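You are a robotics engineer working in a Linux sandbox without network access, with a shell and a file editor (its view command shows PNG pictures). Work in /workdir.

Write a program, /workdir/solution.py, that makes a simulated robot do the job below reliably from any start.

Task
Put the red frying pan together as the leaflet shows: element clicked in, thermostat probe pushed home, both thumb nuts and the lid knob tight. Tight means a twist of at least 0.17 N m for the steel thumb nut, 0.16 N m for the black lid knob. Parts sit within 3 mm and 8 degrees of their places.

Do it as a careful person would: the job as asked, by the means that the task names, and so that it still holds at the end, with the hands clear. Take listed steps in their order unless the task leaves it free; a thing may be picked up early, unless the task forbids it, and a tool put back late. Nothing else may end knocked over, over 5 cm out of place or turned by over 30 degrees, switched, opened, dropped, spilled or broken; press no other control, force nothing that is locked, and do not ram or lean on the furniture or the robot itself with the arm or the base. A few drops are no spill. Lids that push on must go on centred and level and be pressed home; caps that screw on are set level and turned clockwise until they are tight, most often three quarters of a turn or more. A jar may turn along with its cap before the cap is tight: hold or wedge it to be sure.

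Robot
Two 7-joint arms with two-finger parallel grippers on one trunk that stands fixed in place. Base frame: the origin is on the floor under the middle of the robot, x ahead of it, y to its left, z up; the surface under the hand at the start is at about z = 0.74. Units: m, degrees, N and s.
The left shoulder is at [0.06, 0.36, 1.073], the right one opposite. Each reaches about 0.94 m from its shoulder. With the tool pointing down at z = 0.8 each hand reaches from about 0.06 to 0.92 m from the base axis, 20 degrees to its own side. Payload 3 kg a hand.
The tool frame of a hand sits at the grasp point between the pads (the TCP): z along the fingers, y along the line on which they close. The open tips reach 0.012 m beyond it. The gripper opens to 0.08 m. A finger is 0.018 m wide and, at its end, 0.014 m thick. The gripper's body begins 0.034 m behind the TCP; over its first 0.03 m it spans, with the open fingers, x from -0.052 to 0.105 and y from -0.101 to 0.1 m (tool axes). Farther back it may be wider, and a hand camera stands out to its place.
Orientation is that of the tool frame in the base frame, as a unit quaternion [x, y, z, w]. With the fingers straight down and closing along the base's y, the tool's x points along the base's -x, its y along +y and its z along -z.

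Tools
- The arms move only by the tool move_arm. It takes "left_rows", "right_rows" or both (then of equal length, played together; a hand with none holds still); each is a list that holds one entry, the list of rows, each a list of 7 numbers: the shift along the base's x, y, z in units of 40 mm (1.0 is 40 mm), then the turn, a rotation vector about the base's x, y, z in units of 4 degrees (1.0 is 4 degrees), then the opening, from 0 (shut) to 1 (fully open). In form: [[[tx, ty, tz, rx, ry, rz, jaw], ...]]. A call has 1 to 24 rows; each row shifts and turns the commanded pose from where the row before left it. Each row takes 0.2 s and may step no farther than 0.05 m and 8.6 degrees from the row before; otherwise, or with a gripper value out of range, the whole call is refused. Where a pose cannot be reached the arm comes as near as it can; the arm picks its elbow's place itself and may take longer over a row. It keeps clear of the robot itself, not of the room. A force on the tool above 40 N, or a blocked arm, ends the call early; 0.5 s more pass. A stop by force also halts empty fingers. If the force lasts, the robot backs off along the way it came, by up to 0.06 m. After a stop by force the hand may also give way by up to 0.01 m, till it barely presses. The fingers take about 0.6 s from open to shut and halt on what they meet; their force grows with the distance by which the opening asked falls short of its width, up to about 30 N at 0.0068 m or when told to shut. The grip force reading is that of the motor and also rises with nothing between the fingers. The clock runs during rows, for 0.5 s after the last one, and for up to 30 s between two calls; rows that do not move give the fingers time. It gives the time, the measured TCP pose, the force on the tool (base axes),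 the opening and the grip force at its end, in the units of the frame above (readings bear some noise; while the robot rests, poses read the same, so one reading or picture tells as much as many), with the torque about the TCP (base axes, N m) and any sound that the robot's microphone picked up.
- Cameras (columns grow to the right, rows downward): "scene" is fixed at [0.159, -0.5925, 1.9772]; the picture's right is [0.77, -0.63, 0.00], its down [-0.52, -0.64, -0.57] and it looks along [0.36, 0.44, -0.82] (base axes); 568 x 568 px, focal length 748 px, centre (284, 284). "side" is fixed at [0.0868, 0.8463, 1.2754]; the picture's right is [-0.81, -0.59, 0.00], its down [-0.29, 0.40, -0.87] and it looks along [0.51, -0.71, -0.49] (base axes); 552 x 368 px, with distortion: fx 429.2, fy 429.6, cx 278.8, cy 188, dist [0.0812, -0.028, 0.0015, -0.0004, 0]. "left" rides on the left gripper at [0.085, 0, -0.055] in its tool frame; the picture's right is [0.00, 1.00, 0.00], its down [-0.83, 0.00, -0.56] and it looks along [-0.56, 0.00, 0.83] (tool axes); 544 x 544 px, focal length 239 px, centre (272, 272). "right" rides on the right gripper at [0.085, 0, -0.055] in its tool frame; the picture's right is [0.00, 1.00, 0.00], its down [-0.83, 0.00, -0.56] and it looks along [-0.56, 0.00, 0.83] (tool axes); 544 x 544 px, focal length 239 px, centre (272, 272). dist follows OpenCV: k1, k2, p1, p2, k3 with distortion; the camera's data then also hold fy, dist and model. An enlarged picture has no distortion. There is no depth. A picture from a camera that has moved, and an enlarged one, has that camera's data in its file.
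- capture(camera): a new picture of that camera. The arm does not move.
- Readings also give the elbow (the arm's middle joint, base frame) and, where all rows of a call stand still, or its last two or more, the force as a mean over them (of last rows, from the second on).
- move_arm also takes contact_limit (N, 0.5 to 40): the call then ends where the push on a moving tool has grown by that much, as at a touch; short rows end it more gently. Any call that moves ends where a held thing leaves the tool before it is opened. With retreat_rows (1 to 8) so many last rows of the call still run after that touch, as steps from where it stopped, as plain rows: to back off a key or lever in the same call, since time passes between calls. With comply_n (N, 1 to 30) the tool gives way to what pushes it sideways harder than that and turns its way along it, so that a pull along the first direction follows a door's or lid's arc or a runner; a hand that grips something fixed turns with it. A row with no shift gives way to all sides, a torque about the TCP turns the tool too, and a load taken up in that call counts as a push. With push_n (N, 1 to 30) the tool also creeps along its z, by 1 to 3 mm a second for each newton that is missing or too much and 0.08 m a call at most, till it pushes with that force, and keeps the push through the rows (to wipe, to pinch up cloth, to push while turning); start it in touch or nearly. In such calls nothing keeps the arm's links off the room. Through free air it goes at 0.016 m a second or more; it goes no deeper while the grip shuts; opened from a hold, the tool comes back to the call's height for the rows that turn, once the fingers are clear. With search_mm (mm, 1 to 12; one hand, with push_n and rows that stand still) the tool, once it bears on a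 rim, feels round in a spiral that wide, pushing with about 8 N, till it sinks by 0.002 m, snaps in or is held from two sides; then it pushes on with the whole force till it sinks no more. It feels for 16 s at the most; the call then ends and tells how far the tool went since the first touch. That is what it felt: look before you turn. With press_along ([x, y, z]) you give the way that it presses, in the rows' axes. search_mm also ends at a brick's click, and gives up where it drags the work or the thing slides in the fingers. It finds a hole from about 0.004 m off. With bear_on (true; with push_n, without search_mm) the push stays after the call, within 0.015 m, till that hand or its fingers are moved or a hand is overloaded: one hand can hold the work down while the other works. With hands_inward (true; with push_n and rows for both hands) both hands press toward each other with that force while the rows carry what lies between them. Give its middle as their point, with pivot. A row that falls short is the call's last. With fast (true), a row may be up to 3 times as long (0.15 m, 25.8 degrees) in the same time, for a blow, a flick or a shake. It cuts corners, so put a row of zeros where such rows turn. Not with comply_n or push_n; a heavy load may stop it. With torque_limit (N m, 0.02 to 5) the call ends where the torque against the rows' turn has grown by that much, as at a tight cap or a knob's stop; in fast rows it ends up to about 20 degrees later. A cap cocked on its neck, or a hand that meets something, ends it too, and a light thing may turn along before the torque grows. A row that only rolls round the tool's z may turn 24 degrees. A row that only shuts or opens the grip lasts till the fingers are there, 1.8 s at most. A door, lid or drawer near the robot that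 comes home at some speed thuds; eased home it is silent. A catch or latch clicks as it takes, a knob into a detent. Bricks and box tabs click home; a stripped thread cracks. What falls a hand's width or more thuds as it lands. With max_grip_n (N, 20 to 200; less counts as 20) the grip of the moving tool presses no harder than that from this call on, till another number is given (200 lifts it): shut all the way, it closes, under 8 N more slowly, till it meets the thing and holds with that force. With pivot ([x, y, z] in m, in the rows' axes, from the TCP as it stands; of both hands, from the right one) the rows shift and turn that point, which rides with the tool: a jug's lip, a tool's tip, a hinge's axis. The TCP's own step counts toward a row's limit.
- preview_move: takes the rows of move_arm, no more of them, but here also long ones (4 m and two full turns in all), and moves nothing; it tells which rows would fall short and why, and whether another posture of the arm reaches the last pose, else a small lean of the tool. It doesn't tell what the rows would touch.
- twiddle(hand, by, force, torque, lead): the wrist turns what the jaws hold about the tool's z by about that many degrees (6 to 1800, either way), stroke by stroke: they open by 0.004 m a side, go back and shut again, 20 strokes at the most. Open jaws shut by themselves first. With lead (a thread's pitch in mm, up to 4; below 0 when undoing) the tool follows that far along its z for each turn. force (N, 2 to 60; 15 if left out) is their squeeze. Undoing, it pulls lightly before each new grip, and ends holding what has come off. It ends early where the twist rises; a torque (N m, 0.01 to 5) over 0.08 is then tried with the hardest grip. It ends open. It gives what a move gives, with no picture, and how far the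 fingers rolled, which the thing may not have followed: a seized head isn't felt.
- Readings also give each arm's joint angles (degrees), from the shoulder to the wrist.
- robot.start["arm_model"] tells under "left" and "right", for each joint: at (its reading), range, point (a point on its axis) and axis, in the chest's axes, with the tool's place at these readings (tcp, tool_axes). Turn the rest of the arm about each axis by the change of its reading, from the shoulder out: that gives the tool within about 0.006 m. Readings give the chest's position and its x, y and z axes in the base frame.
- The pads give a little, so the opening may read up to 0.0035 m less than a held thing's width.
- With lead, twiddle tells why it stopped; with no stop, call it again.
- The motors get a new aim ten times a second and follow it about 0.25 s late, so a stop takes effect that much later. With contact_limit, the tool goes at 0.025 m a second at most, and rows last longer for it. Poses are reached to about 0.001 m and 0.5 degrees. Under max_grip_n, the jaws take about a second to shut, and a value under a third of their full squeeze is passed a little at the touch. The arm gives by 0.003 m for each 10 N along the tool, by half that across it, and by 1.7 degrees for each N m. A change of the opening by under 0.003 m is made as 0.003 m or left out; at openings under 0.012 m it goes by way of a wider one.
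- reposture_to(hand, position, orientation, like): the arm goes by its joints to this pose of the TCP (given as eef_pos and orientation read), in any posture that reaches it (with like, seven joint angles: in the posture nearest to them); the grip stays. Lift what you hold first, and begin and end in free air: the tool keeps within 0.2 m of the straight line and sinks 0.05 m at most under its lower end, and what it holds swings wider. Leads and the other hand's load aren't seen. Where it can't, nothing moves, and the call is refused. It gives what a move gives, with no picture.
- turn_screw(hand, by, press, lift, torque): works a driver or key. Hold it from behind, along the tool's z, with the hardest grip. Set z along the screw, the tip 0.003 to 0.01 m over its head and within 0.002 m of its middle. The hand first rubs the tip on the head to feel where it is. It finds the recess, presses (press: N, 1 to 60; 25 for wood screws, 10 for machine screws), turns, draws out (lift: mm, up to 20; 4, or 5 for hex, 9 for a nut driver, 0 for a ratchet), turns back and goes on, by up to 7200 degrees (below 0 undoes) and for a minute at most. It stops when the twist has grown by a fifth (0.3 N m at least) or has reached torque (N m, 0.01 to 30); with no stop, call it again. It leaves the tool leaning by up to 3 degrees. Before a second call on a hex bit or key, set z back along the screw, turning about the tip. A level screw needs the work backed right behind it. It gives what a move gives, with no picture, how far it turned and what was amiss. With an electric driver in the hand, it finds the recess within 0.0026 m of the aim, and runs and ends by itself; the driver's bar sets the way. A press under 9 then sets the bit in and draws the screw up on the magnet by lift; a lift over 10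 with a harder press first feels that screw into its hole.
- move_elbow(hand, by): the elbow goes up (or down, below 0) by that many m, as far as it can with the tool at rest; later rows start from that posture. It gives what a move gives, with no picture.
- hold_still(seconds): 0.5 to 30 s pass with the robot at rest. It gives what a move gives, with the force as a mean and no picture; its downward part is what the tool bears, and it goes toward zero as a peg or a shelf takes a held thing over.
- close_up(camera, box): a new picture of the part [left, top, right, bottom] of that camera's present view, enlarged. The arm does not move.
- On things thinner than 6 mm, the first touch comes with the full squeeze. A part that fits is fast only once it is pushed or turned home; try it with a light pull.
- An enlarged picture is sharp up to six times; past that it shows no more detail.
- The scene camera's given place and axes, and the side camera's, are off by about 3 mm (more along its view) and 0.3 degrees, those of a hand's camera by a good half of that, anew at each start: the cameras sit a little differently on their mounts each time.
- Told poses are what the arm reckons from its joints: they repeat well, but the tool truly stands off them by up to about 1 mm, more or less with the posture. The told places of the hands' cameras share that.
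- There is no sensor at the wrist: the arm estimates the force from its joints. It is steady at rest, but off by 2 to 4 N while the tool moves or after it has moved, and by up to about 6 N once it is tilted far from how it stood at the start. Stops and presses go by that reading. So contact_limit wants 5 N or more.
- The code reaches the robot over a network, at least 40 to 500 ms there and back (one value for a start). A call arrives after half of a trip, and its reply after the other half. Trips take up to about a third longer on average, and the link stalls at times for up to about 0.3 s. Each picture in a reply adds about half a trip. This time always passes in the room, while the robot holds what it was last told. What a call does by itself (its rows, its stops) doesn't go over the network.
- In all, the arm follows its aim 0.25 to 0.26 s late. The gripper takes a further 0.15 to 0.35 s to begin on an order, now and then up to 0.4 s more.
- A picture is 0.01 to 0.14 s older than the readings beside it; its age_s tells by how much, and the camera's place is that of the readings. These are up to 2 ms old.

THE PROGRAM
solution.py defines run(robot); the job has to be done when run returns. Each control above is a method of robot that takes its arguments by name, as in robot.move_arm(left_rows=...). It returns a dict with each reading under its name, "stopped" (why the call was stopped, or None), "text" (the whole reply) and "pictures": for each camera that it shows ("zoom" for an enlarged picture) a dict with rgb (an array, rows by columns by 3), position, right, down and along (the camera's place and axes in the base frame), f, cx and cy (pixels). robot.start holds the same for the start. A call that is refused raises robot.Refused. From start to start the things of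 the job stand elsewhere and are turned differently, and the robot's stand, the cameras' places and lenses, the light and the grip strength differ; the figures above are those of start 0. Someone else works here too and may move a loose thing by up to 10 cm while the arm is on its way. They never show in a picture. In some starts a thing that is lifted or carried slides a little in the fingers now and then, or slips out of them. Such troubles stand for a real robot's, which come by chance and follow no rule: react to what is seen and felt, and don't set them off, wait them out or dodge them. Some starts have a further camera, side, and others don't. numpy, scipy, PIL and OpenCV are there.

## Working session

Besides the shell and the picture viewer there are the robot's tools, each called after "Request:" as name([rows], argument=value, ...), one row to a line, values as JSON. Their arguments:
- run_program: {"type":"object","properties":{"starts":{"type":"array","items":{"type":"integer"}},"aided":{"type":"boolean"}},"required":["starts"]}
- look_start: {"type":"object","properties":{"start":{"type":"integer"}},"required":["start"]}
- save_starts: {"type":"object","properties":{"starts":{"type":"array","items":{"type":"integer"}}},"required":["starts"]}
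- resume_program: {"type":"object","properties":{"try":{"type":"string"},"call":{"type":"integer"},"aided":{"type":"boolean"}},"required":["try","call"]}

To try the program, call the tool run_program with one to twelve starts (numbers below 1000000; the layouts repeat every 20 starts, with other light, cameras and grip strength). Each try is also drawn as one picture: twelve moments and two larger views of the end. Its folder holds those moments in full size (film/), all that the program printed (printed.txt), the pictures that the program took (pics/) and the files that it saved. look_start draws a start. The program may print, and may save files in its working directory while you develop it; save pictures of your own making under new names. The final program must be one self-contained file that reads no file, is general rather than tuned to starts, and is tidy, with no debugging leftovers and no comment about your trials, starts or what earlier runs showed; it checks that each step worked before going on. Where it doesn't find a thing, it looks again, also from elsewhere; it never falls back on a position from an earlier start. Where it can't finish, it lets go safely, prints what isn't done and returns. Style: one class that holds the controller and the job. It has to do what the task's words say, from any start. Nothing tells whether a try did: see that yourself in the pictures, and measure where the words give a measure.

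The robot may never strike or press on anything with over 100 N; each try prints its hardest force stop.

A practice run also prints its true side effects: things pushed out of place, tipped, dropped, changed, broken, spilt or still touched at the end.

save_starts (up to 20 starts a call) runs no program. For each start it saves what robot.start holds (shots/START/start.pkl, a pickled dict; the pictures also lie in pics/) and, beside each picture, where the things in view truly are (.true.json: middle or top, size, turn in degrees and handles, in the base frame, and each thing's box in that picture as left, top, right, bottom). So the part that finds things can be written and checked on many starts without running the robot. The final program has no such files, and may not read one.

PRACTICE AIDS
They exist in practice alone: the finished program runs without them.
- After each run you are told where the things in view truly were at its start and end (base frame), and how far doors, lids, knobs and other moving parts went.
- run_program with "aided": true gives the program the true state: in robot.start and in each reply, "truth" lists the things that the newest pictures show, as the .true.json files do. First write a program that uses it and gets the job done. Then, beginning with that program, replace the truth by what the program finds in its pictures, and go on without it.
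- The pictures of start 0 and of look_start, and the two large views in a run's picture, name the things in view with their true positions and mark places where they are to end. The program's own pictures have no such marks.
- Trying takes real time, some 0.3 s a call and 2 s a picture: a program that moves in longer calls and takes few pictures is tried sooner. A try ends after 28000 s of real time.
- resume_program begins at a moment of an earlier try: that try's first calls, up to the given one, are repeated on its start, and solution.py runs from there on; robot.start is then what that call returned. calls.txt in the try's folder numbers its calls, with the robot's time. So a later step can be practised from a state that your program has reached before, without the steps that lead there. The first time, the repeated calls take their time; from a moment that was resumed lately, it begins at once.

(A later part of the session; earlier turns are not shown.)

```bash
cd /workdir; ls -la . src dev runs; cat src/a_head.py
```

```text
.:
total 36
drwxr-xr-x  8 agent agent 4096 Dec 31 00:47 .
drwxr-xr-x 22 root  root  4096 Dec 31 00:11 ..
drwxr-xr-x  2 agent agent 4096 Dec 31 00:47 dev
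drwxr-xr-x  2 agent agent 4096 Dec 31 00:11 pics
drwxr-xr-x 30 agent agent 4096 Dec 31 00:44 runs
drwxr-xr-x 22 agent agent 4096 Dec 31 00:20 shots
-rw-r--r--  1 agent agent 3171 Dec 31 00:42 solution.py
drwxr-xr-x  2 agent agent 4096 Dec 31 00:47 src
drwxr-xr-x  3 agent agent 4096 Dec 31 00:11 start0

dev:
total 44
drwxr-xr-x 2 agent agent 4096 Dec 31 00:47 .
drwxr-xr-x 8 agent agent 4096 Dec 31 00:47 ..
-rw-r--r-- 1 agent agent 2104 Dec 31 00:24 base.py
-rw-r--r-- 1 agent agent 2643 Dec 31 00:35 cal.py
-rw-r--r-- 1 agent agent 3867 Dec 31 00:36 cal2.py
-rw-r--r-- 1 agent agent  838 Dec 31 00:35 calout.pkl
-rw-r--r-- 1 agent agent 2935 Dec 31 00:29 fit.py
-rw-r--r-- 1 agent agent  844 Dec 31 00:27 geo.py
-rw-r--r-- 1 agent agent  589 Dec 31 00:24 mont.py
-rw-r--r-- 1 agent agent 1667 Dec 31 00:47 offline.py
-rw-r--r-- 1 agent agent 1778 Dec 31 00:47 t_survey.py

runs:
total 120
drwxr-xr-x 30 agent agent 4096 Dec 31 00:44 .
drwxr-xr-x  8 agent agent 4096 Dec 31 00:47 ..
drwxr-xr-x  4 agent agent 4096 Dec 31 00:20 002_start0
drwxr-xr-x  4 agent agent 4096 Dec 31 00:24 003_start9
drwxr-xr-x  4 agent agent 4096 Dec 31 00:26 004_start9
drwxr-xr-x  4 agent agent 4096 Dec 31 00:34 005_start11
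drwxr-xr-x  4 agent agent 4096 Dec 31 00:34 005_start12
drwxr-xr-x  4 agent agent 4096 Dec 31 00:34 005_start17
drwxr-xr-x  4 agent agent 4096 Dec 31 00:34 005_start5
drwxr-xr-x  4 agent agent 4096 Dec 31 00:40 006_start9
drwxr-xr-x  4 agent agent 4096 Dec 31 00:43 007_start20
drwxr-xr-x  4 agent agent 4096 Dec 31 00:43 007_start21
drwxr-xr-x  4 agent agent 4096 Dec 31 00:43 007_start22
drwxr-xr-x  4 agent agent 4096 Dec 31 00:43 007_start23
drwxr-xr-x  4 agent agent 4096 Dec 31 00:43 007_start24
drwxr-xr-x  4 agent agent 4096 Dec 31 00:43 007_start25
drwxr-xr-x  4 agent agent 4096 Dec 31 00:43 007_start26
drwxr-xr-x  4 agent agent 4096 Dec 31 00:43 007_start27
drwxr-xr-x  4 agent agent 4096 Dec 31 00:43 007_start28
drwxr-xr-x  4 agent agent 4096 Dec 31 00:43 007_start29
drwxr-xr-x  4 agent agent 4096 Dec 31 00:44 008_start30
drwxr-xr-x  4 agent agent 4096 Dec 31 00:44 008_start31
drwxr-xr-x  4 agent agent 4096 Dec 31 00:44 008_start32
drwxr-xr-x  4 agent agent 4096 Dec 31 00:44 008_start33
drwxr-xr-x  4 agent agent 4096 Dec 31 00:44 008_start34
drwxr-xr-x  4 agent agent 4096 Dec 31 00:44 008_start35
drwxr-xr-x  4 agent agent 4096 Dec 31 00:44 008_start36
drwxr-xr-x  4 agent agent 4096 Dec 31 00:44 008_start37
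drwxr-xr-x  4 agent agent 4096 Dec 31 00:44 008_start38
drwxr-xr-x  4 agent agent 4096 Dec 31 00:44 008_start39

src:
total 36
drwxr-xr-x 2 agent agent  4096 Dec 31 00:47 .
drwxr-xr-x 8 agent agent  4096 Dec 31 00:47 ..
-rw-r--r-- 1 agent agent 10755 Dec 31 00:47 a_head.py
-rw-r--r-- 1 agent agent 13886 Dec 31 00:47 c_vision.py
"""Puts the red frying pan together with two arms. Lengths are in mm, angles in degrees.

Each part is found in the hand cameras by its outline, measured again once it is in the
fingers, set in place by touch and checked before the next step of the leaflet begins.
"""
from types import SimpleNamespace

import cv2
import numpy as np
from scipy.spatial import ConvexHull, cKDTree
from scipy.spatial.transform import Rotation

HANDS = ("left", "right")
SIDE = {"left": 1.0, "right": -1.0}
TABLE = 740.0
TRAY_FLOOR = 4.0
FINGERTIP = 12.0
FULL_OPENING = 80.0


# ---------------------------------------------------------------- geometry

def frame(x=0.0, y=0.0, z=0.0, yaw=0.0):
    """A level 4x4 pose."""
    pose = turned([0.0, 0.0, yaw])
    pose[:3, 3] = x, y, z
    return pose


def turned(rotation_vector):
    pose = np.eye(4)
    pose[:3, :3] = Rotation.from_rotvec(rotation_vector, degrees=True).as_matrix()
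    return pose


def inverse(pose):
    return np.linalg.inv(pose)


def apply(pose, points):
    return np.asarray(points, float) @ pose[:3, :3].T + pose[:3, 3]


def shifted(pose, shift):
    """The pose moved along the base axes."""
    return frame(*shift) @ pose


def rotation_between(start, end):
    return Rotation.from_matrix(end[:3, :3] @ start[:3, :3].T).as_rotvec(degrees=True)


def yaw_of(pose):
    """The turn about the vertical, read from the y axis so that a tool and a part agree."""
    return float(np.degrees(np.arctan2(-pose[0, 1], pose[1, 1])))


def tilt_of(pose):
    return float(np.degrees(np.arccos(min(1.0, abs(pose[2, 2])))))


def levelled(pose):
    return frame(*pose[:3, 3], yaw_of(pose))


def wrap(angle, period=360.0):
    return (angle + period / 2) % period - period / 2


def unit(vectors):
    return vectors / (np.linalg.norm(vectors, axis=-1, keepdims=True) + 1e-12)


def norm(vector):
    return float(np.linalg.norm(vector))


DOWN = turned([0.0, 180.0, 0.0])
CAMERA_MOUNT = frame(85.0, 0.0, -55.0) @ turned([0.0, -34.22, 0.0]) @ frame(yaw=90.0)
CAMERA_F, CAMERA_SIZE = 239.4, 544


# ---------------------------------------------------------------- shapes of the parts
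# An edge is a table of samples: place, direction, and the change of colour across it,
# from its left to its right (for a closed outline: from inside to outside).

LIGHTER = np.ones(3) / np.sqrt(3.0)
DARKER = -LIGHTER
REDDER = np.array([1.0, -1.4, 0.4]) / np.sqrt(3.12)
ANY = np.zeros(3)


def line(start, end, change=ANY, spacing=1.5):
    start, end = np.array(start, float), np.array(end, float)
    count = max(3, int(norm(end - start) / spacing))
    places = start + ((np.arange(count) + 0.5) / count)[:, None] * (end - start)
    return np.hstack([places, np.tile(np.r_[unit(end - start), change], (count, 1))])


def ring(radius, z, change=ANY, centre=(0.0, 0.0)):
    angles = np.linspace(0.0, 2 * np.pi, int(np.clip(4 * radius, 24, 120)), endpoint=False)
    cos, sin, zero = np.cos(angles), np.sin(angles), np.zeros(len(angles))
    return np.c_[centre[0] + radius * cos, centre[1] + radius * sin, zero + z,
                 -sin, cos, zero, np.tile(change, (len(angles), 1))]


def rectangle(x0, x1, y0, y1, z, change=ANY, corner=0.7, spacing=1.5):
    return np.vstack([line((x0 + corner, y0, z), (x1 - corner, y0, z), change, spacing),
                      line((x1, y0 + corner, z), (x1, y1 - corner, z), change, spacing),
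                      line((x1 - corner, y1, z), (x0 + corner, y1, z), change, spacing),
                      line((x0, y1 - corner, z), (x0, y0 + corner, z), change, spacing)])


def moved(edges, pose):
    return np.c_[apply(pose, edges[:, :3]), edges[:, 3:6] @ pose[:3, :3].T, edges[:, 6:]]


def both_ends(edges):
    return np.vstack([edges, moved(edges, frame(yaw=180.0))])


def block(x0, x1, y0, y1, z0, z1, fillet=0.0):
    """The corners of a box, with rounded edges if asked."""
    corners = np.array([[x, y, z] for x in (x0 + fillet, x1 - fillet) for y in (y0 + fillet, y1 - fillet)
                        for z in (z0 + fillet, z1 - fillet)])
    if not fillet:
        return corners
    ball = unit(np.mgrid[-2:3, -2:3, -2:3].reshape(3, -1).T.astype(float))
    points = (corners[:, None] + fillet * ball).reshape(-1, 3)
    return points[ConvexHull(points).vertices]


def lathe(profile, centre=(0.0, 0.0)):
    """The corners of a turned body, from (radius, height) pairs."""
    return np.vstack([ring(radius, z, centre=centre)[:, :3] for radius, z in profile])


def disc(inner, outer, z, centre=(0.0, 0.0)):
    points = patch(-outer, outer, -outer, outer, z)
    radii = np.hypot(points[:, 0], points[:, 1])
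    return points[(radii >= inner) & (radii <= outer)] + [*centre, 0.0]


def patch(x0, x1, y0, y1, z):
    x, y = np.meshgrid(np.linspace(x0, x1, int((x1 - x0) / 1.5) + 2), np.linspace(y0, y1, int((y1 - y0) / 1.5) + 2))
    return np.c_[x.ravel(), y.ravel(), np.full(x.size, float(z))]


def mirrored(points):
    return np.vstack([points, points * [-1.0, 1.0, 1.0]])


def shape(edges, solids=(), sketch=(), period=0.0, middle=(0.0, 0.0, 0.0), radius=20.0, grid=2.0, least=0.55):
    """What a thing looks like.

    edges are fixed on it; solids are convex dark bodies whose silhouettes count as edges;
    sketch lists (channel, weight, samples) for the coarse search; period is the turn after
    which it looks the same (0: round); least is the share of the edges that has to be seen.
    """
    return SimpleNamespace(edges=np.vstack(edges) if len(edges) else np.zeros((0, 9)), solids=solids, sketch=sketch,
                           period=period, middle=np.array(middle, float), radius=radius, grid=grid, least=least)


STUD_X = 112.0
SOCKET_EDGES = [rectangle(-13, 13, -13, 13, 43, DARKER), rectangle(-8.4, 8.4, -5.4, 5.4, 43, LIGHTER)]
TONGUE = block(-24, 24, -169, -86, 20, 26, 1.5)
PORT = block(-20, 20, -118, -92, 26, 55)
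TONGUE_SKETCH = [("dark", 0.25, patch(-20, 20, -165, -125, 26)), ("dark", -0.25, mirrored(patch(30, 40, -165, -125, 26)))]
PAN_RIM = [ring(83.5, 45, LIGHTER), ring(86.5, 45, -REDDER)]
LUG_EDGES = np.vstack([line((92, -14, 26), (124, -14, 26)), line((125, -13, 26), (125, 13, 26)),
                       line((124, 14, 26), (92, 14, 26))])
HANDLE_LOOP = [(16, -24), (38, -24), (44.5, -21.5), (47.5, -14), (47.5, 14), (44.5, 21.5), (38, 24), (16, 24)]
LID_RIM = [ring(87.5, 11), ring(78.1, 11)]
LID_HUB = lathe([(14, 22), (14, 39), (13, 40)])
KNOB_HEAD = lathe([(18, 14), (20, 16), (20, 27), (19.1, 29.1), (17, 30)])
PROBE_BODY = block(-22, 22, -26, 26, 0, 28, 4.0)

SHAPES = {
    "tray": shape([rectangle(-135, 135, -175, 175, 12, ANY, 18.0, 8.0)],
                  sketch=[("pale", 0.5, rectangle(-129, 129, -169, 169, 10, spacing=3.0)),
                          ("pale", -0.5, rectangle(-143, 143, -183, 183, 10, spacing=3.0))],
                  period=180.0, radius=225.0, grid=4.0, least=0.4),
    "stand": shape([*SOCKET_EDGES, ring(74, 57, LIGHTER)], [lathe([(92, 24), (92, 65)]), TONGUE],
                   [("dark", 0.25, disc(76, 90, 62)), ("dark", -0.25, disc(108, 116, 45)), *TONGUE_SKETCH],
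                   360.0, (0, -35, 45), 135.0, 3.0),
    "socket": shape(SOCKET_EDGES, middle=(0, 0, 43), radius=22.0, least=0.7),
    "dish": shape([ring(65.9, 17), ring(62.8, 17, LIGHTER), ring(57.1, 3, DARKER), ring(19.5, 3)],
                  sketch=[("edge", 0.4, ring(64, 17)), ("edge", 0.3, ring(57, 3)), ("edge", 0.3, ring(19.5, 3))],
                  middle=(0, 0, 10), radius=70.0),
    "element": shape([rectangle(-13, 13, -10, 10, 23), ring(49.3, 17, LIGHTER), ring(42.3, 17, DARKER),
                      both_ends(line((16, -3, 17), (40, -3, 17), LIGHTER)),
                      both_ends(line((40, 3, 17), (16, 3, 17), LIGHTER))],
                     sketch=[("dark", 0.3, disc(44, 48, 17)), ("dark", -0.15, disc(54, 58, 17)),
                             ("dark", -0.15, disc(33, 38, 17)), ("dark", 0.2, mirrored(patch(17, 40, -1, 1, 17))),
                             ("dark", -0.2, patch(-10, 10, -8, 8, 23))],
                     period=180.0, middle=(0, 0, 18), radius=53.0),
    "pan": shape([*PAN_RIM, both_ends(LUG_EDGES)],
                 sketch=[("red", 0.4, disc(84, 86, 45)), ("dark", 0.15, disc(70, 80, 45)),
                         ("red", -0.15, disc(70, 80, 45)), ("edge", 0.3, both_ends(LUG_EDGES))],
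                 period=180.0, middle=(0, 0, 40), radius=130.0),
    "handle": shape([ring(3.8, 24.5, LIGHTER), rectangle(-16, 16, -20, 20, 24.5),
                     line((41, 12, 13), (41, -12, 13), LIGHTER), line((54, -12, 13), (54, 12, 13), LIGHTER),
                     line((20, -30.5, 13), (36, -30.5, 13), LIGHTER), line((36, 30.5, 13), (20, 30.5, 13), LIGHTER)],
                    sketch=[("dark", 0.25, patch(-13, 13, -17, 17, 24)),
                            ("dark", 0.25, np.vstack([line((*a, 14), (*b, 14))
                                                      for a, b in zip(HANDLE_LOOP, HANDLE_LOOP[1:])])),
                            ("dark", -0.25, patch(26, 35, -10, 10, 14)),
                            ("dark", -0.25, rectangle(-25, 61, -36, 36, 14, corner=8.0))],
                    period=360.0, middle=(19, 0, 18), radius=45.0),
    "nut": shape([ring(11.75, 14), ring(3.3, 14, LIGHTER)],
                 sketch=[("light", 0.5, disc(6, 9.5, 14)), ("light", -0.5, disc(0, 2, 14)),
                         ("edge", 0.5, ring(12, 14)), ("warm", -0.4, disc(5, 10, 14)), ("warm", 0.4, disc(16, 20, 14))],
                 middle=(0, 0, 10), radius=16.0, grid=1.0, least=0.7),
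    "lid": shape(LID_RIM, [LID_HUB],
                 [("edge", 0.25, ring(87.5, 11)), ("edge", 0.25, ring(78, 11)),
                  ("dark", 0.25, disc(5, 12, 38)), ("dark", -0.25, disc(26, 40, 30))],
                 middle=(0, 0, 20), radius=92.0),
    "knob": shape([], [KNOB_HEAD], [("dark", 0.5, disc(0, 18, 24)), ("dark", -0.5, disc(25, 29, 24))],
                  middle=(0, 0, 20), radius=25.0, least=0.7),
    "probe": shape([ring(17, 34), line((3.5, 29, 15), (3.5, 46, 15)), line((-3.5, 46, 15), (-3.5, 29, 15))],
                   [PROBE_BODY],
                   [("dark", 0.3, rectangle(-18, 18, -22, 22, 22, corner=2.0)), ("dark", 0.2, disc(0, 16, 30)),
                    ("dark", -0.5, rectangle(-29, 29, -33, 33, 15, corner=2.0)),
                    ("edge", 0.25, np.vstack([line((x, 30, 15), (x, 46, 15)) for x in (-3.5, 3.5)]))],
                   360.0, (0, 8, 20), 45.0),
}

# Seams of the finger pad on the tool's +y side at full opening; they locate the camera on its mount.
PAD_EDGES = np.vstack([line((8.75, 49.5, 6.5), (8.75, 49.5, -5.0), LIGHTER, 0.6),
                       line((6.5, 45.5, -9.0), (-6.5, 45.5, -9.0), LIGHTER, 0.6),
                       line((8.75, 41.0, 9.4), (8.75, 47.0, 9.4), LIGHTER, 0.6)])
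```

```bash
cd /workdir; cat src/c_vision.py; cat dev/offline.py; cat dev/t_survey.py; cat dev/base.py; cat solution.py
```

```text
    # ------------------------------------------------------------ pictures

    def make_view(self, hand, picture):
        """A picture with its camera's calibrated pose and the pose of the tool that took it."""
        told = np.eye(4)
        axes = np.array([picture["right"], picture["down"], picture["along"]], float).T
        told[:3, :3] = Rotation.from_matrix(axes).as_matrix()
        told[:3, 3] = 1000.0 * np.asarray(picture["position"])
        tool = told @ inverse(CAMERA_MOUNT)
        rgb = np.asarray(picture["rgb"], np.float32)
        blur = 0.6 if picture["f"] < 1.5 * CAMERA_F else 1.0
        return SimpleNamespace(hand=hand, rgb=rgb, tone=cv2.GaussianBlur(np.sqrt(rgb + 4.0), (0, 0), blur),
                               tool=tool, camera=tool @ self.mount[hand], opening=self.opening(hand),
                               f=picture["f"], centre=np.array([picture["cx"], picture["cy"]]) - 0.5)

    def capture(self, hand):
        return self.make_view(hand, self.robot.capture(camera=hand)["pictures"][hand])

    def close_up(self, hand, point, radius):
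        """An enlarged picture of a ball around the point, or None if that is out of view."""
        local = apply(inverse(self.tool(hand) @ self.mount[hand]), point)
        if local[2] < 20.0:
            return None
        middle = CAMERA_SIZE / 2 + CAMERA_F * local[:2] / local[2]
        if middle.min() < 0 or middle.max() > CAMERA_SIZE:
            return None
        size = int(np.clip(2.1 * radius * CAMERA_F * norm(local) / local[2] ** 2, 92, CAMERA_SIZE))
        if size > 0.85 * CAMERA_SIZE:
            return self.capture(hand)
        left, top = (int(np.clip(value - size / 2, 0, CAMERA_SIZE - size)) for value in middle)
        reply = self.robot.close_up(camera=hand, box=[left, top, left + size, top + size])
        return self.make_view(hand, reply["pictures"]["zoom"])

    @staticmethod
    def project(view, points):
        local = apply(inverse(view.camera), points)
        return view.centre + view.f * local[..., :2] / np.maximum(local[..., 2:], 1.0)

    def visible(self, view, points):
        """Which points lie in the picture and are not behind the hand's own fingers or body."""
        pixels = self.project(view, points)
        seen = ((pixels > 3) & (pixels < np.array(view.rgb.shape[1::-1]) - 4)).all(axis=-1)
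        eye = self.mount[view.hand][:3, 3]
        rays = apply(inverse(view.tool), points) - eye
        seen &= rays[..., 2] > -0.29 * rays[..., 0]
        for x in (10.0, 0.0, -10.0):
            share = (x - eye[0]) / np.minimum(rays[..., 0], -1e-6)
            across = np.abs(eye[1] + share * rays[..., 1]) - view.opening / 2
            depth = eye[2] + share * rays[..., 2]
            seen &= ~((share < 1.0) & (depth < 10.5) & (across > -2.0) & (across < 15.0 + np.maximum(0.0, -0.6 * depth)))
        return seen

    @staticmethod
    def sample(image, pixels):
        pixels = pixels.astype(np.float32)
        return cv2.remap(image, pixels[..., 0], pixels[..., 1], cv2.INTER_LINEAR, borderMode=cv2.BORDER_REPLICATE)

    # ------------------------------------------------------------ fitting a shape to a picture

    def edges_in_view(self, view, form, pose):
        """The shape's edges and silhouettes in the base frame, as far as the view can show them."""
        groups, hulls = [moved(form.edges, pose)], []
        for solid in form.solids:
            corners = apply(pose, solid)
            pixels = self.project(view, corners)
            hull = ConvexHull(pixels)
            loop = corners[np.r_[hull.vertices[::-1], hull.vertices[-1]]]
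            run = np.r_[0.0, np.cumsum(np.linalg.norm(np.diff(loop, axis=0), axis=1))]
            stops = (np.arange(100) + 0.5) / 100 * run[-1]
            places = np.stack([np.interp(stops, run, loop[:, axis]) for axis in range(3)], axis=1)
            directions = unit(np.diff(loop, axis=0))[np.searchsorted(run, stops) - 1]
            groups.append(np.c_[places, directions, np.tile(LIGHTER, (len(stops), 1))])
            hulls.append(hull.equations)
        for index, sides in enumerate(hulls, 1):
            for other in set(range(1, len(groups))) - {index}:
                pixels = self.project(view, groups[other][:, :3])
                groups[other] = groups[other][(pixels @ sides[:, :2].T + sides[:, 2]).max(axis=1) > 2.0]
        edges = np.vstack(groups)
        return edges[self.visible(view, edges[:, :3])], len(edges)

    def match_edges(self, view, edges, reach):
        """Searches across each edge. Gives its normal, the way to the step found, its strength and the pixel size."""
        rays = view.camera[:3, 3] - edges[:, :3]
        normals = unit(np.cross(edges[:, 3:6], rays))
        pixel = float(np.median(np.linalg.norm(rays, axis=1))) / view.f
        reach = max(reach, 1.5 * pixel)
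        half = int(reach / (0.5 * pixel)) + 3
        offsets = 0.5 * pixel * np.arange(-half, half + 1)
        across = edges[:, None, :3] + offsets[:, None] * normals[:, None]
        profile = sum(self.sample(view.tone, self.project(view, across + slide * pixel * edges[:, None, 3:6]))
                      for slide in (-1.5, 0.0, 1.5)) / 3
        steps = profile[:, 4:] - profile[:, :-4]
        offsets = offsets[2:-2]
        strength = np.where(edges[:, 6:].any(axis=1)[:, None], np.einsum("ijk,ik->ij", steps, edges[:, 6:]),
                            np.linalg.norm(steps, axis=2))
        before, at, after = strength[:, :-2], strength[:, 1:-1], strength[:, 2:]
        peaks = np.where((at >= before) & (at > after), np.maximum(at, 0.0), 0.0)
        best = (peaks * np.exp(-0.7 * (offsets[1:-1] / reach) ** 2)).argmax(axis=1)
        pick = np.arange(len(edges)), best
        bend = np.minimum(before[pick] - 2 * at[pick] + after[pick], -1e-6)
        ways = offsets[best + 1] + 0.5 * pixel * np.clip(0.5 * (before[pick] - after[pick]) / bend, -0.5, 0.5)
        return normals, ways, peaks[pick], pixel

    def fit(self, view, form, pose, reach=5.0, rise=2.0, lean=0.3):
        """Moves the shape until its edges lie on those of the picture.

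        rise and lean say how far its height and its tilt may be off. Gives the pose and the
        share of its edges that the picture confirms.
        """
        first = pose
        spread = np.array([30.0, 30.0, rise, *np.radians([lean, lean, 30.0 if form.period else 0.01])])
        support = 0.0
        for scale in (1.0, 1.0, 0.6, 0.35, 0.2, 0.12):
            edges, total = self.edges_in_view(view, form, pose)
            if len(edges) < 0.3 * total:
                return first, 0.0
            window = max(scale * reach, 0.5)
            normals, ways, strength, pixel = self.match_edges(view, edges, window)
            pivot = apply(pose, form.middle)
            rows = np.c_[normals, np.cross(edges[:, :3] - pivot, normals)]
            trust = np.clip(strength / 1.2, 0.0, 1.0) * 40.0 / len(edges) / max(0.5 * pixel, 0.15 * window) ** 2
            drift = np.r_[pivot - apply(first, form.middle), np.radians(rotation_between(first, pose))]
            step = np.zeros(6)
            for width in (0.8, 0.5, 0.3, 0.3):
                weights = trust / (1.0 + ((ways - rows @ step) / max(width * window, 0.6 * pixel)) ** 2) ** 2
                step = np.linalg.solve(rows.T @ (weights[:, None] * rows) + np.diag(spread ** -2.0),
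                                       rows.T @ (weights * ways) - drift / spread ** 2)
            pose = frame(*(pivot + step[:3])) @ turned(np.degrees(step[3:])) @ frame(*-pivot) @ pose
            agree = (np.abs(ways - rows @ step) < max(0.8 * pixel, 0.4)) & (strength > 0.45)
            support = agree.sum() / max(len(edges), 0.6 * total)
        return pose, support

    def calibrate(self, hand):
        """Finds where the camera really sits on its mount from the seams of the open finger pads."""
        pads = [PAD_EDGES * [1, -1, 1, -1, 1, -1, 1, 1, 1], PAD_EDGES]
        self.mount[hand] = CAMERA_MOUNT
        views = [self.close_up(hand, apply(self.tool(hand), pad[:, :3].mean(axis=0)), 17.0) for pad in pads]
        found = []
        for view, pad in zip(views, pads):
            view.camera = CAMERA_MOUNT
            pixels = self.project(view, pad[:, :3])
            normals = unit(np.cross(pad[:, 3:6], CAMERA_MOUNT[:3, 3] - pad[:, :3]))
            across = 2.0 * unit(self.project(view, pad[:, :3] + 0.1 * normals) - pixels)
            slides = np.mgrid[-90:91:2, -90:91:2].reshape(2, -1).T
            grey, places = view.tone.mean(axis=2), pixels + slides[:, None]
            steps = self.sample(grey, places + across) - self.sample(grey, places - across)
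            slide = slides[np.clip(steps, -1.0, 1.0).sum(axis=1).argmax()]
            depth = apply(inverse(CAMERA_MOUNT), pad[:, :3])[:, 2:]
            rough = pad.copy()
            rough[:, :3] += (slide * depth / view.f) @ CAMERA_MOUNT[:3, :2].T
            normals, ways, strength, _ = self.match_edges(view, rough, 0.5)
            seen = rough[:, :3] + ways[:, None] * normals
            normals = unit(np.cross(pad[:, 3:6], CAMERA_MOUNT[:3, 3] - seen))
            found.append(np.c_[normals, np.cross(pad[:, :3], normals), ((seen - pad[:, :3]) * normals).sum(axis=1),
                               np.clip(strength, 0.0, 1.0)])
        found = np.vstack(found)
        rows, ways, trust = found[:, :6], found[:, 6], found[:, 7] * 20.0 / len(found) / 0.08 ** 2
        prior = np.diag(np.r_[3.0, 3.0, 3.0, np.radians([0.12, 0.12, 0.12])] ** -2.0)
        step = np.zeros(6)
        for width in (20.0, 1.0, 0.3, 0.15, 0.1):
            weights = trust / (1.0 + ((ways - rows @ step) / width) ** 2)
            step = np.linalg.solve(rows.T @ (weights[:, None] * rows) + prior, rows.T @ (weights * ways))
        if np.median(np.abs(ways - rows @ step)) > 0.15:
            return False
        self.mount[hand] = inverse(frame(*step[:3]) @ turned(np.degrees(step[3:]))) @ CAMERA_MOUNT
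        return True

    # ------------------------------------------------------------ searching a picture

    @staticmethod
    def channels(view):
        """Pictures of how dark, red, pale, warm and light each pixel is, against the view's usual light."""
        rgb = cv2.GaussianBlur(view.rgb, (0, 0), 0.6) + 8.0
        red, green, blue = np.moveaxis(rgb, 2, 0)
        usual = np.percentile(red[:int(0.6 * len(red))], 60)
        warmth = np.log(red / blue)
        wood = np.percentile(warmth[:int(0.6 * len(red))], 85)
        return {"dark": np.clip((0.68 - red / usual) / 0.12, -1.0, 1.0),
                "red": np.clip((red - 2 * green + blue) / (red + green + blue) / 0.1 - 1.0, -1.0, 1.0),
                "pale": np.clip((0.62 * wood - warmth) / 0.12, -1.0, 1.0) * (red > 0.6 * usual),
                "warm": np.clip(warmth / 0.25, -1.0, 3.0),
                "light": np.log(green / usual) / 0.4,
                "edge": view.tone}

    def plan_view(self, view, image, channel, xs, ys, z):
        """The channel as it lies on a level plane; edges come as the cosine and sine of twice their direction."""
        points = np.stack([*np.meshgrid(xs, ys), np.full((len(ys), len(xs)), z)], axis=-1)
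        seen = self.visible(view, points)
        flat = self.sample(image, self.project(view, points))
        if channel != "edge":
            return [(flat * seen).astype(np.float32)]
        scale = 0.25 * 2.0 / (xs[1] - xs[0])
        along_x, along_y = (cv2.Sobel(flat, -1, dx, 1 - dx, scale=scale) for dx in (1, 0))
        xx, yy, xy = ((a * b).sum(axis=2) for a, b in ((along_x, along_x), (along_y, along_y), (along_x, along_y)))
        size = (xx + yy + 0.6) / np.maximum(seen, 1e-6)
        return [cv2.GaussianBlur((part / size).astype(np.float32), (0, 0), 0.6) for part in (yy - xx, -2 * xy)]

    def candidates(self, view, form, floor, area, count):
        """The best places for the shape within area = (x0, x1, y0, y1), standing at the height floor."""
        grid, margin = form.grid, form.radius + norm(form.middle[:2]) + 10.0
        half = int(margin / grid) + 1
        xs, ys = (np.arange(low - half * grid, high + half * grid, grid) for low, high in (area[:2], area[2:]))
        channels = self.channels(view)
        layers = [(self.plan_view(view, channels[channel], channel, xs, ys, floor + samples[0, 2]), weight, samples)
                  for channel, weight, samples in form.sketch]
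        turns = max(1, int(np.radians(form.period) * form.radius / (3.0 * grid)))
        best, best_yaw = np.full((len(ys), len(xs)), -9.0, np.float32), np.zeros((len(ys), len(xs)))
        for yaw in np.arange(turns) * form.period / turns:
            score = 0.0
            for maps, weight, samples in layers:
                cells = np.round(apply(frame(yaw=yaw), samples[:, :3])[:, :2] / grid).astype(int) + half
                factors = [1.0]
                if len(maps) == 2:
                    doubled = 2 * (np.arctan2(samples[:, 4], samples[:, 3]) + np.radians(yaw))
                    factors = [np.cos(doubled), np.sin(doubled)]
                for flat, factor in zip(maps, factors):
                    kernel = np.zeros((2 * half + 1, 2 * half + 1), np.float32)
                    np.add.at(kernel, (cells[:, 1], cells[:, 0]), factor * weight / len(samples))
                    score = score + cv2.filter2D(flat, -1, kernel, borderType=cv2.BORDER_CONSTANT)
            best_yaw[score > best] = yaw
            best = np.maximum(best, score)
        best, found = best[half:-half, half:-half].copy(), []
        for _ in range(count):
            row, column = np.unravel_index(best.argmax(), best.shape)
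            found.append((float(best[row, column]),
                          frame(xs[column + half], ys[row + half], floor, best_yaw[row + half, column + half])))
            cv2.circle(best, (int(column), int(row)), int(0.9 * form.radius / grid), -9.0, -1)
        return found

import sys,pickle,time,numpy as np,cv2
src=open('/workdir/src/a_head.py').read()+'''
class V:
    def __init__(s): s.mount={h:CAMERA_MOUNT for h in HANDS}; s.w=80.0
    def opening(s,h): return s.w
'''+open('/workdir/src/c_vision.py').read()
exec(compile(src,'src','exec'))
np.set_printoptions(precision=2,suppress=True,linewidth=170)
NAMES={'stand':'stand','dish':'reflector','element':'element','pan':'red pan','handle':'handle','nut':'nut','lid':'glass','knob':'knob','probe':'probe','tray':'tray'}
OFF={'stand':(0,37.5),'handle':(-19,0),'probe':(0,-11.5)}
def true_pose(kind,t):
    z=t['foot_top_z'][0]*1000+(2 if kind=='handle' else 0)
    return frame(t['centre'][0]*1000,t['centre'][1]*1000,z,t['yaw'])@frame(*OFF.get(kind,(0,0)))
def calib(v,h,pics):
    it=iter(pics); v.close_up=lambda *a:v.make_view(h,next(it)); v.tool=lambda h:np.eye(4); ok=v.calibrate(h); del v.close_up; return ok
def draw(v,view,form,pose,k=1.0,gain=0.7):
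    im=cv2.resize((255*(view.rgb[:,:,::-1]/255)**gain).astype(np.uint8),None,fx=k,fy=k,interpolation=cv2.INTER_CUBIC)
    e,_=v.edges_in_view(view,form,pose)
    if len(e):
        n,w,s,px=v.match_edges(view,e,0.6)
        for (u,x),ww,ss in zip((v.project(view,e[:,:3])+0.5)*k-0.5,w,s):
            cv2.circle(im,(int(u*8),int(x*8)),8,(0,255,0) if abs(ww)<max(.8*px,.4) and ss>.45 else (0,0,255),-1,cv2.LINE_AA,3)
    return im
def grid(ims,cols,out):
    ims=list(ims)
    while len(ims)%cols: ims.append(ims[0]*0)
    cv2.imwrite(out,np.vstack([np.hstack(ims[i:i+cols]) for i in range(0,len(ims),cols)]))
def load_sv(s):
    import glob; return pickle.load(open(glob.glob(f'/workdir/runs/00[78]_start{s}/sv.pkl')[0],'rb'))
from offline import *
kinds=sys.argv[1].split(','); starts=eval(sys.argv[2]) if len(sys.argv)>2 else range(20,40)
R={k:[] for k in kinds}; F={k:[] for k in kinds}; T={k:0 for k in kinds}
for s in starts:
    data,truth=load_sv(s); v=V()
    for i,e in enumerate(data):
        h=e['h']
        if 'fingers' in e:
            if not calib(v,h,e['fingers']): print('calib failed',s,h)
        view=v.make_view(h,e['pic']); c=view.camera[:3,3]
        area=(c[0]-170,c[0]+240,c[1]-340,c[1]+340)
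        for k in kinds:
            f=SHAPES[k]; t0=time.time(); cs=v.candidates(view,f,TABLE+(0 if k in('stand','tray') else 3),area,3); T[k]+=time.time()-t0
            tp=[true_pose(k,t) for t in truth if NAMES[k] in t['name']]
            hit=set()
            for sc,p in cs:
                d=[norm((p-q)[:2,3]) for q in tp]; j=int(np.argmin(d)) if d else 0
                q,sup=v.fit(view,f,p,reach=6,rise=2,lean=0.1)
                if d and d[j]<12:
                    hit.add(j); R[k].append((s,i,sc,sup,d[j],*(q-tp[j])[:3,3],wrap(yaw_of(q)-yaw_of(tp[j]),f.period) if f.period else 0))
                else: F[k].append((s,i,sc,sup,*p[:2,3]))
            for j,q in enumerate(tp):
                m=apply(q,f.middle)
                if j not in hit and area[0]+20<m[0]<area[1]-20 and area[2]+20<m[1]<area[3]-20: print('miss',k,s,i,q[:2,3],[round(x[0],2) for x in cs])
for k in kinds:
    r=np.array(R[k]); f=np.array(F[k]); print('==',k,len(r),'t',round(T[k]/len(starts)/4,2)); print(' pct 0/10/50/90/100 of score,sup,d0,dx,dy,dz,dyaw'); print(np.percentile(r[:,2:],[0,10,50,90,100],axis=0).T)
    print(' false by score',f[np.argsort(-f[:,2])[:3]].tolist().__repr__()[:0],f[np.argsort(-f[:,2])[:3]].round(2).tolist(),' by sup',f[np.argsort(-f[:,3])[:3]].round(2).tolist())
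import numpy as np, cv2, time, pickle
from scipy.spatial.transform import Rotation as Rot

def down(yaw):
    return Rot.from_euler('z', yaw, degrees=True).as_matrix() @ np.diag([-1.,1,-1])

class B:
    def __init__(s, robot):
        s.r=robot; s.last=robot.start
        s.jaw={h:min(1.0,robot.start[h+'_grip_width']/0.08) for h in('left','right')}
    def pos(s,h): return np.array(s.last[h+'_eef_pos'])
    def rot(s,h): return Rot.from_quat(s.last[h+'_orientation']).as_matrix()
    def truth(s,name,i=0):
        return [t for t in s.r.start['truth'] if name in t['name']][i]
    def move(s,h,p=None,R=None,jaw=None,step=0.045,dstep=8,n=None,**kw):
        p0,R0=s.pos(h),s.rot(h)
        p=p0 if p is None else np.array(p,float); R=R0 if R is None else R
        if jaw is not None: s.jaw[h]=jaw
        rv=Rot.from_matrix(R@R0.T).as_rotvec(degrees=True); d=p-p0
        n=n or max(1,int(np.ceil(max(np.linalg.norm(d)/step,np.linalg.norm(rv)/dstep))))
        row=[*(d/n/0.04),*(rv/n/4),s.jaw[h]]
        row=[float(x) for x in row]
        while n>0:
            k=min(n,24); n-=k
            s.last=s.r.move_arm(**{h+'_rows':[[row]*k]},**kw)
            if s.last['stopped']: print('STOP',s.last['stopped']); break
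        return s.last
    def campose(s,target,dist,yaw,pitch):
        "tool pose so that camera looks at target; pitch = angle of the view from straight down toward heading yaw"
        R=Rot.from_euler('z',yaw,degrees=True).as_matrix()@Rot.from_euler('y',-(pitch-34.2),degrees=True).as_matrix()@np.diag([-1.,1,-1])
        al=R@np.array([-0.5622,0,0.827])
        c=np.array(target)-al*dist
        return c-R@np.array([0.085,0,-0.055]),R
    def zoom(s,cam,pic,P,half):
        d=np.array(P)-pic['position']; z=d@pic['along']
        u=pic['cx']+pic['f']*(d@pic['right'])/z; v=pic['cy']+pic['f']*(d@pic['down'])/z
        hp=max(46,half*pic['f']/z); H,W=pic['rgb'].shape[:2]
        hp=min(hp,H/2)
        u=np.clip(u,hp,W-hp); v=np.clip(v,hp,H-hp)
        return s.r.close_up(camera=cam,box=[int(u-hp),int(v-hp),int(u-hp)+int(2*hp),int(v-hp)+int(2*hp)])['pictures']['zoom']
import numpy as np, cv2, time, pickle
from scipy.spatial.transform import Rotation as Rot

def down(yaw):
    return Rot.from_euler('z', yaw, degrees=True).as_matrix() @ np.diag([-1.,1,-1])

class B:
    def __init__(s, robot):
        s.r=robot; s.last=robot.start
        s.jaw={h:min(1.0,robot.start[h+'_grip_width']/0.08) for h in('left','right')}
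    def pos(s,h): return np.array(s.last[h+'_eef_pos'])
    def rot(s,h): return Rot.from_quat(s.last[h+'_orientation']).as_matrix()
    def truth(s,name,i=0):
        return [t for t in s.r.start['truth'] if name in t['name']][i]
    def move(s,h,p=None,R=None,jaw=None,step=0.045,dstep=8,n=None,**kw):
        p0,R0=s.pos(h),s.rot(h)
        p=p0 if p is None else np.array(p,float); R=R0 if R is None else R
        if jaw is not None: s.jaw[h]=jaw
        rv=Rot.from_matrix(R@R0.T).as_rotvec(degrees=True); d=p-p0
        n=n or max(1,int(np.ceil(max(np.linalg.norm(d)/step,np.linalg.norm(rv)/dstep))))
        row=[*(d/n/0.04),*(rv/n/4),s.jaw[h]]
        row=[float(x) for x in row]
        while n>0:
            k=min(n,24); n-=k
            s.last=s.r.move_arm(**{h+'_rows':[[row]*k]},**kw)
            if s.last['stopped']: print('STOP',s.last['stopped']); break
        return s.last
    def campose(s,target,dist,yaw,pitch):
        "tool pose so that camera looks at target; pitch = angle of the view from straight down toward heading yaw"
        R=Rot.from_euler('z',yaw,degrees=True).as_matrix()@Rot.from_euler('y',-(pitch-34.2),degrees=True).as_matrix()@np.diag([-1.,1,-1])
        al=R@np.array([-0.5622,0,0.827])
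        c=np.array(target)-al*dist
        return c-R@np.array([0.085,0,-0.055]),R
    def zoom(s,cam,pic,P,half):
        d=np.array(P)-pic['position']; z=d@pic['along']
        u=pic['cx']+pic['f']*(d@pic['right'])/z; v=pic['cy']+pic['f']*(d@pic['down'])/z
        hp=max(46,half*pic['f']/z); H,W=pic['rgb'].shape[:2]
        hp=min(hp,H/2)
        u=np.clip(u,hp,W-hp); v=np.clip(v,hp,H-hp)
        return s.r.close_up(camera=cam,box=[int(u-hp),int(v-hp),int(u-hp)+int(2*hp),int(v-hp)+int(2*hp)])['pictures']['zoom']
def run(robot):
    b=B(robot); data=[]; T={}
    for t in robot.start['truth']: T[t['name'],tuple(t['centre'])]=t
    R=Rot.from_euler('y',12,degrees=True).as_matrix()@down(0)
    b.move('right',[0.3,-0.5,1.12],down(0))
    for h,y in(('left',0.33),('right',-0.17)):
        for x in(0.43,0.66):
            b.move(h,np.array([x,y,1.14])-R@[0.085,0,-0.055],R); b.last=robot.hold_still(seconds=0.5)
            r=robot.capture(camera=h); pic=r['pictures'][h]
            for t in r['truth']: T[t['name'],tuple(t['centre'])]=t
            e=dict(h=h,pic=pic,zooms=[],w=b.last[h+'_grip_width'])
            if x<0.5: e['fingers']=[robot.close_up(camera=h,box=bx)['pictures']['zoom'] for bx in([105,325,205,425],[339,325,439,425])]
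            for t in r['truth']:
                c=t['centre']
                if t['size'][0]<0.08 and h=='right' and (c[0]<0.58)==(x<0.5): e['zooms'].append((t,b.zoom(h,pic,c,0.03)))
            data.append(e)
        b.move(h,[0.3,0.55 if h=='left' else -0.5,1.12],down(0))
    pickle.dump((data,list(T.values())),open('sv.pkl','wb'))
```

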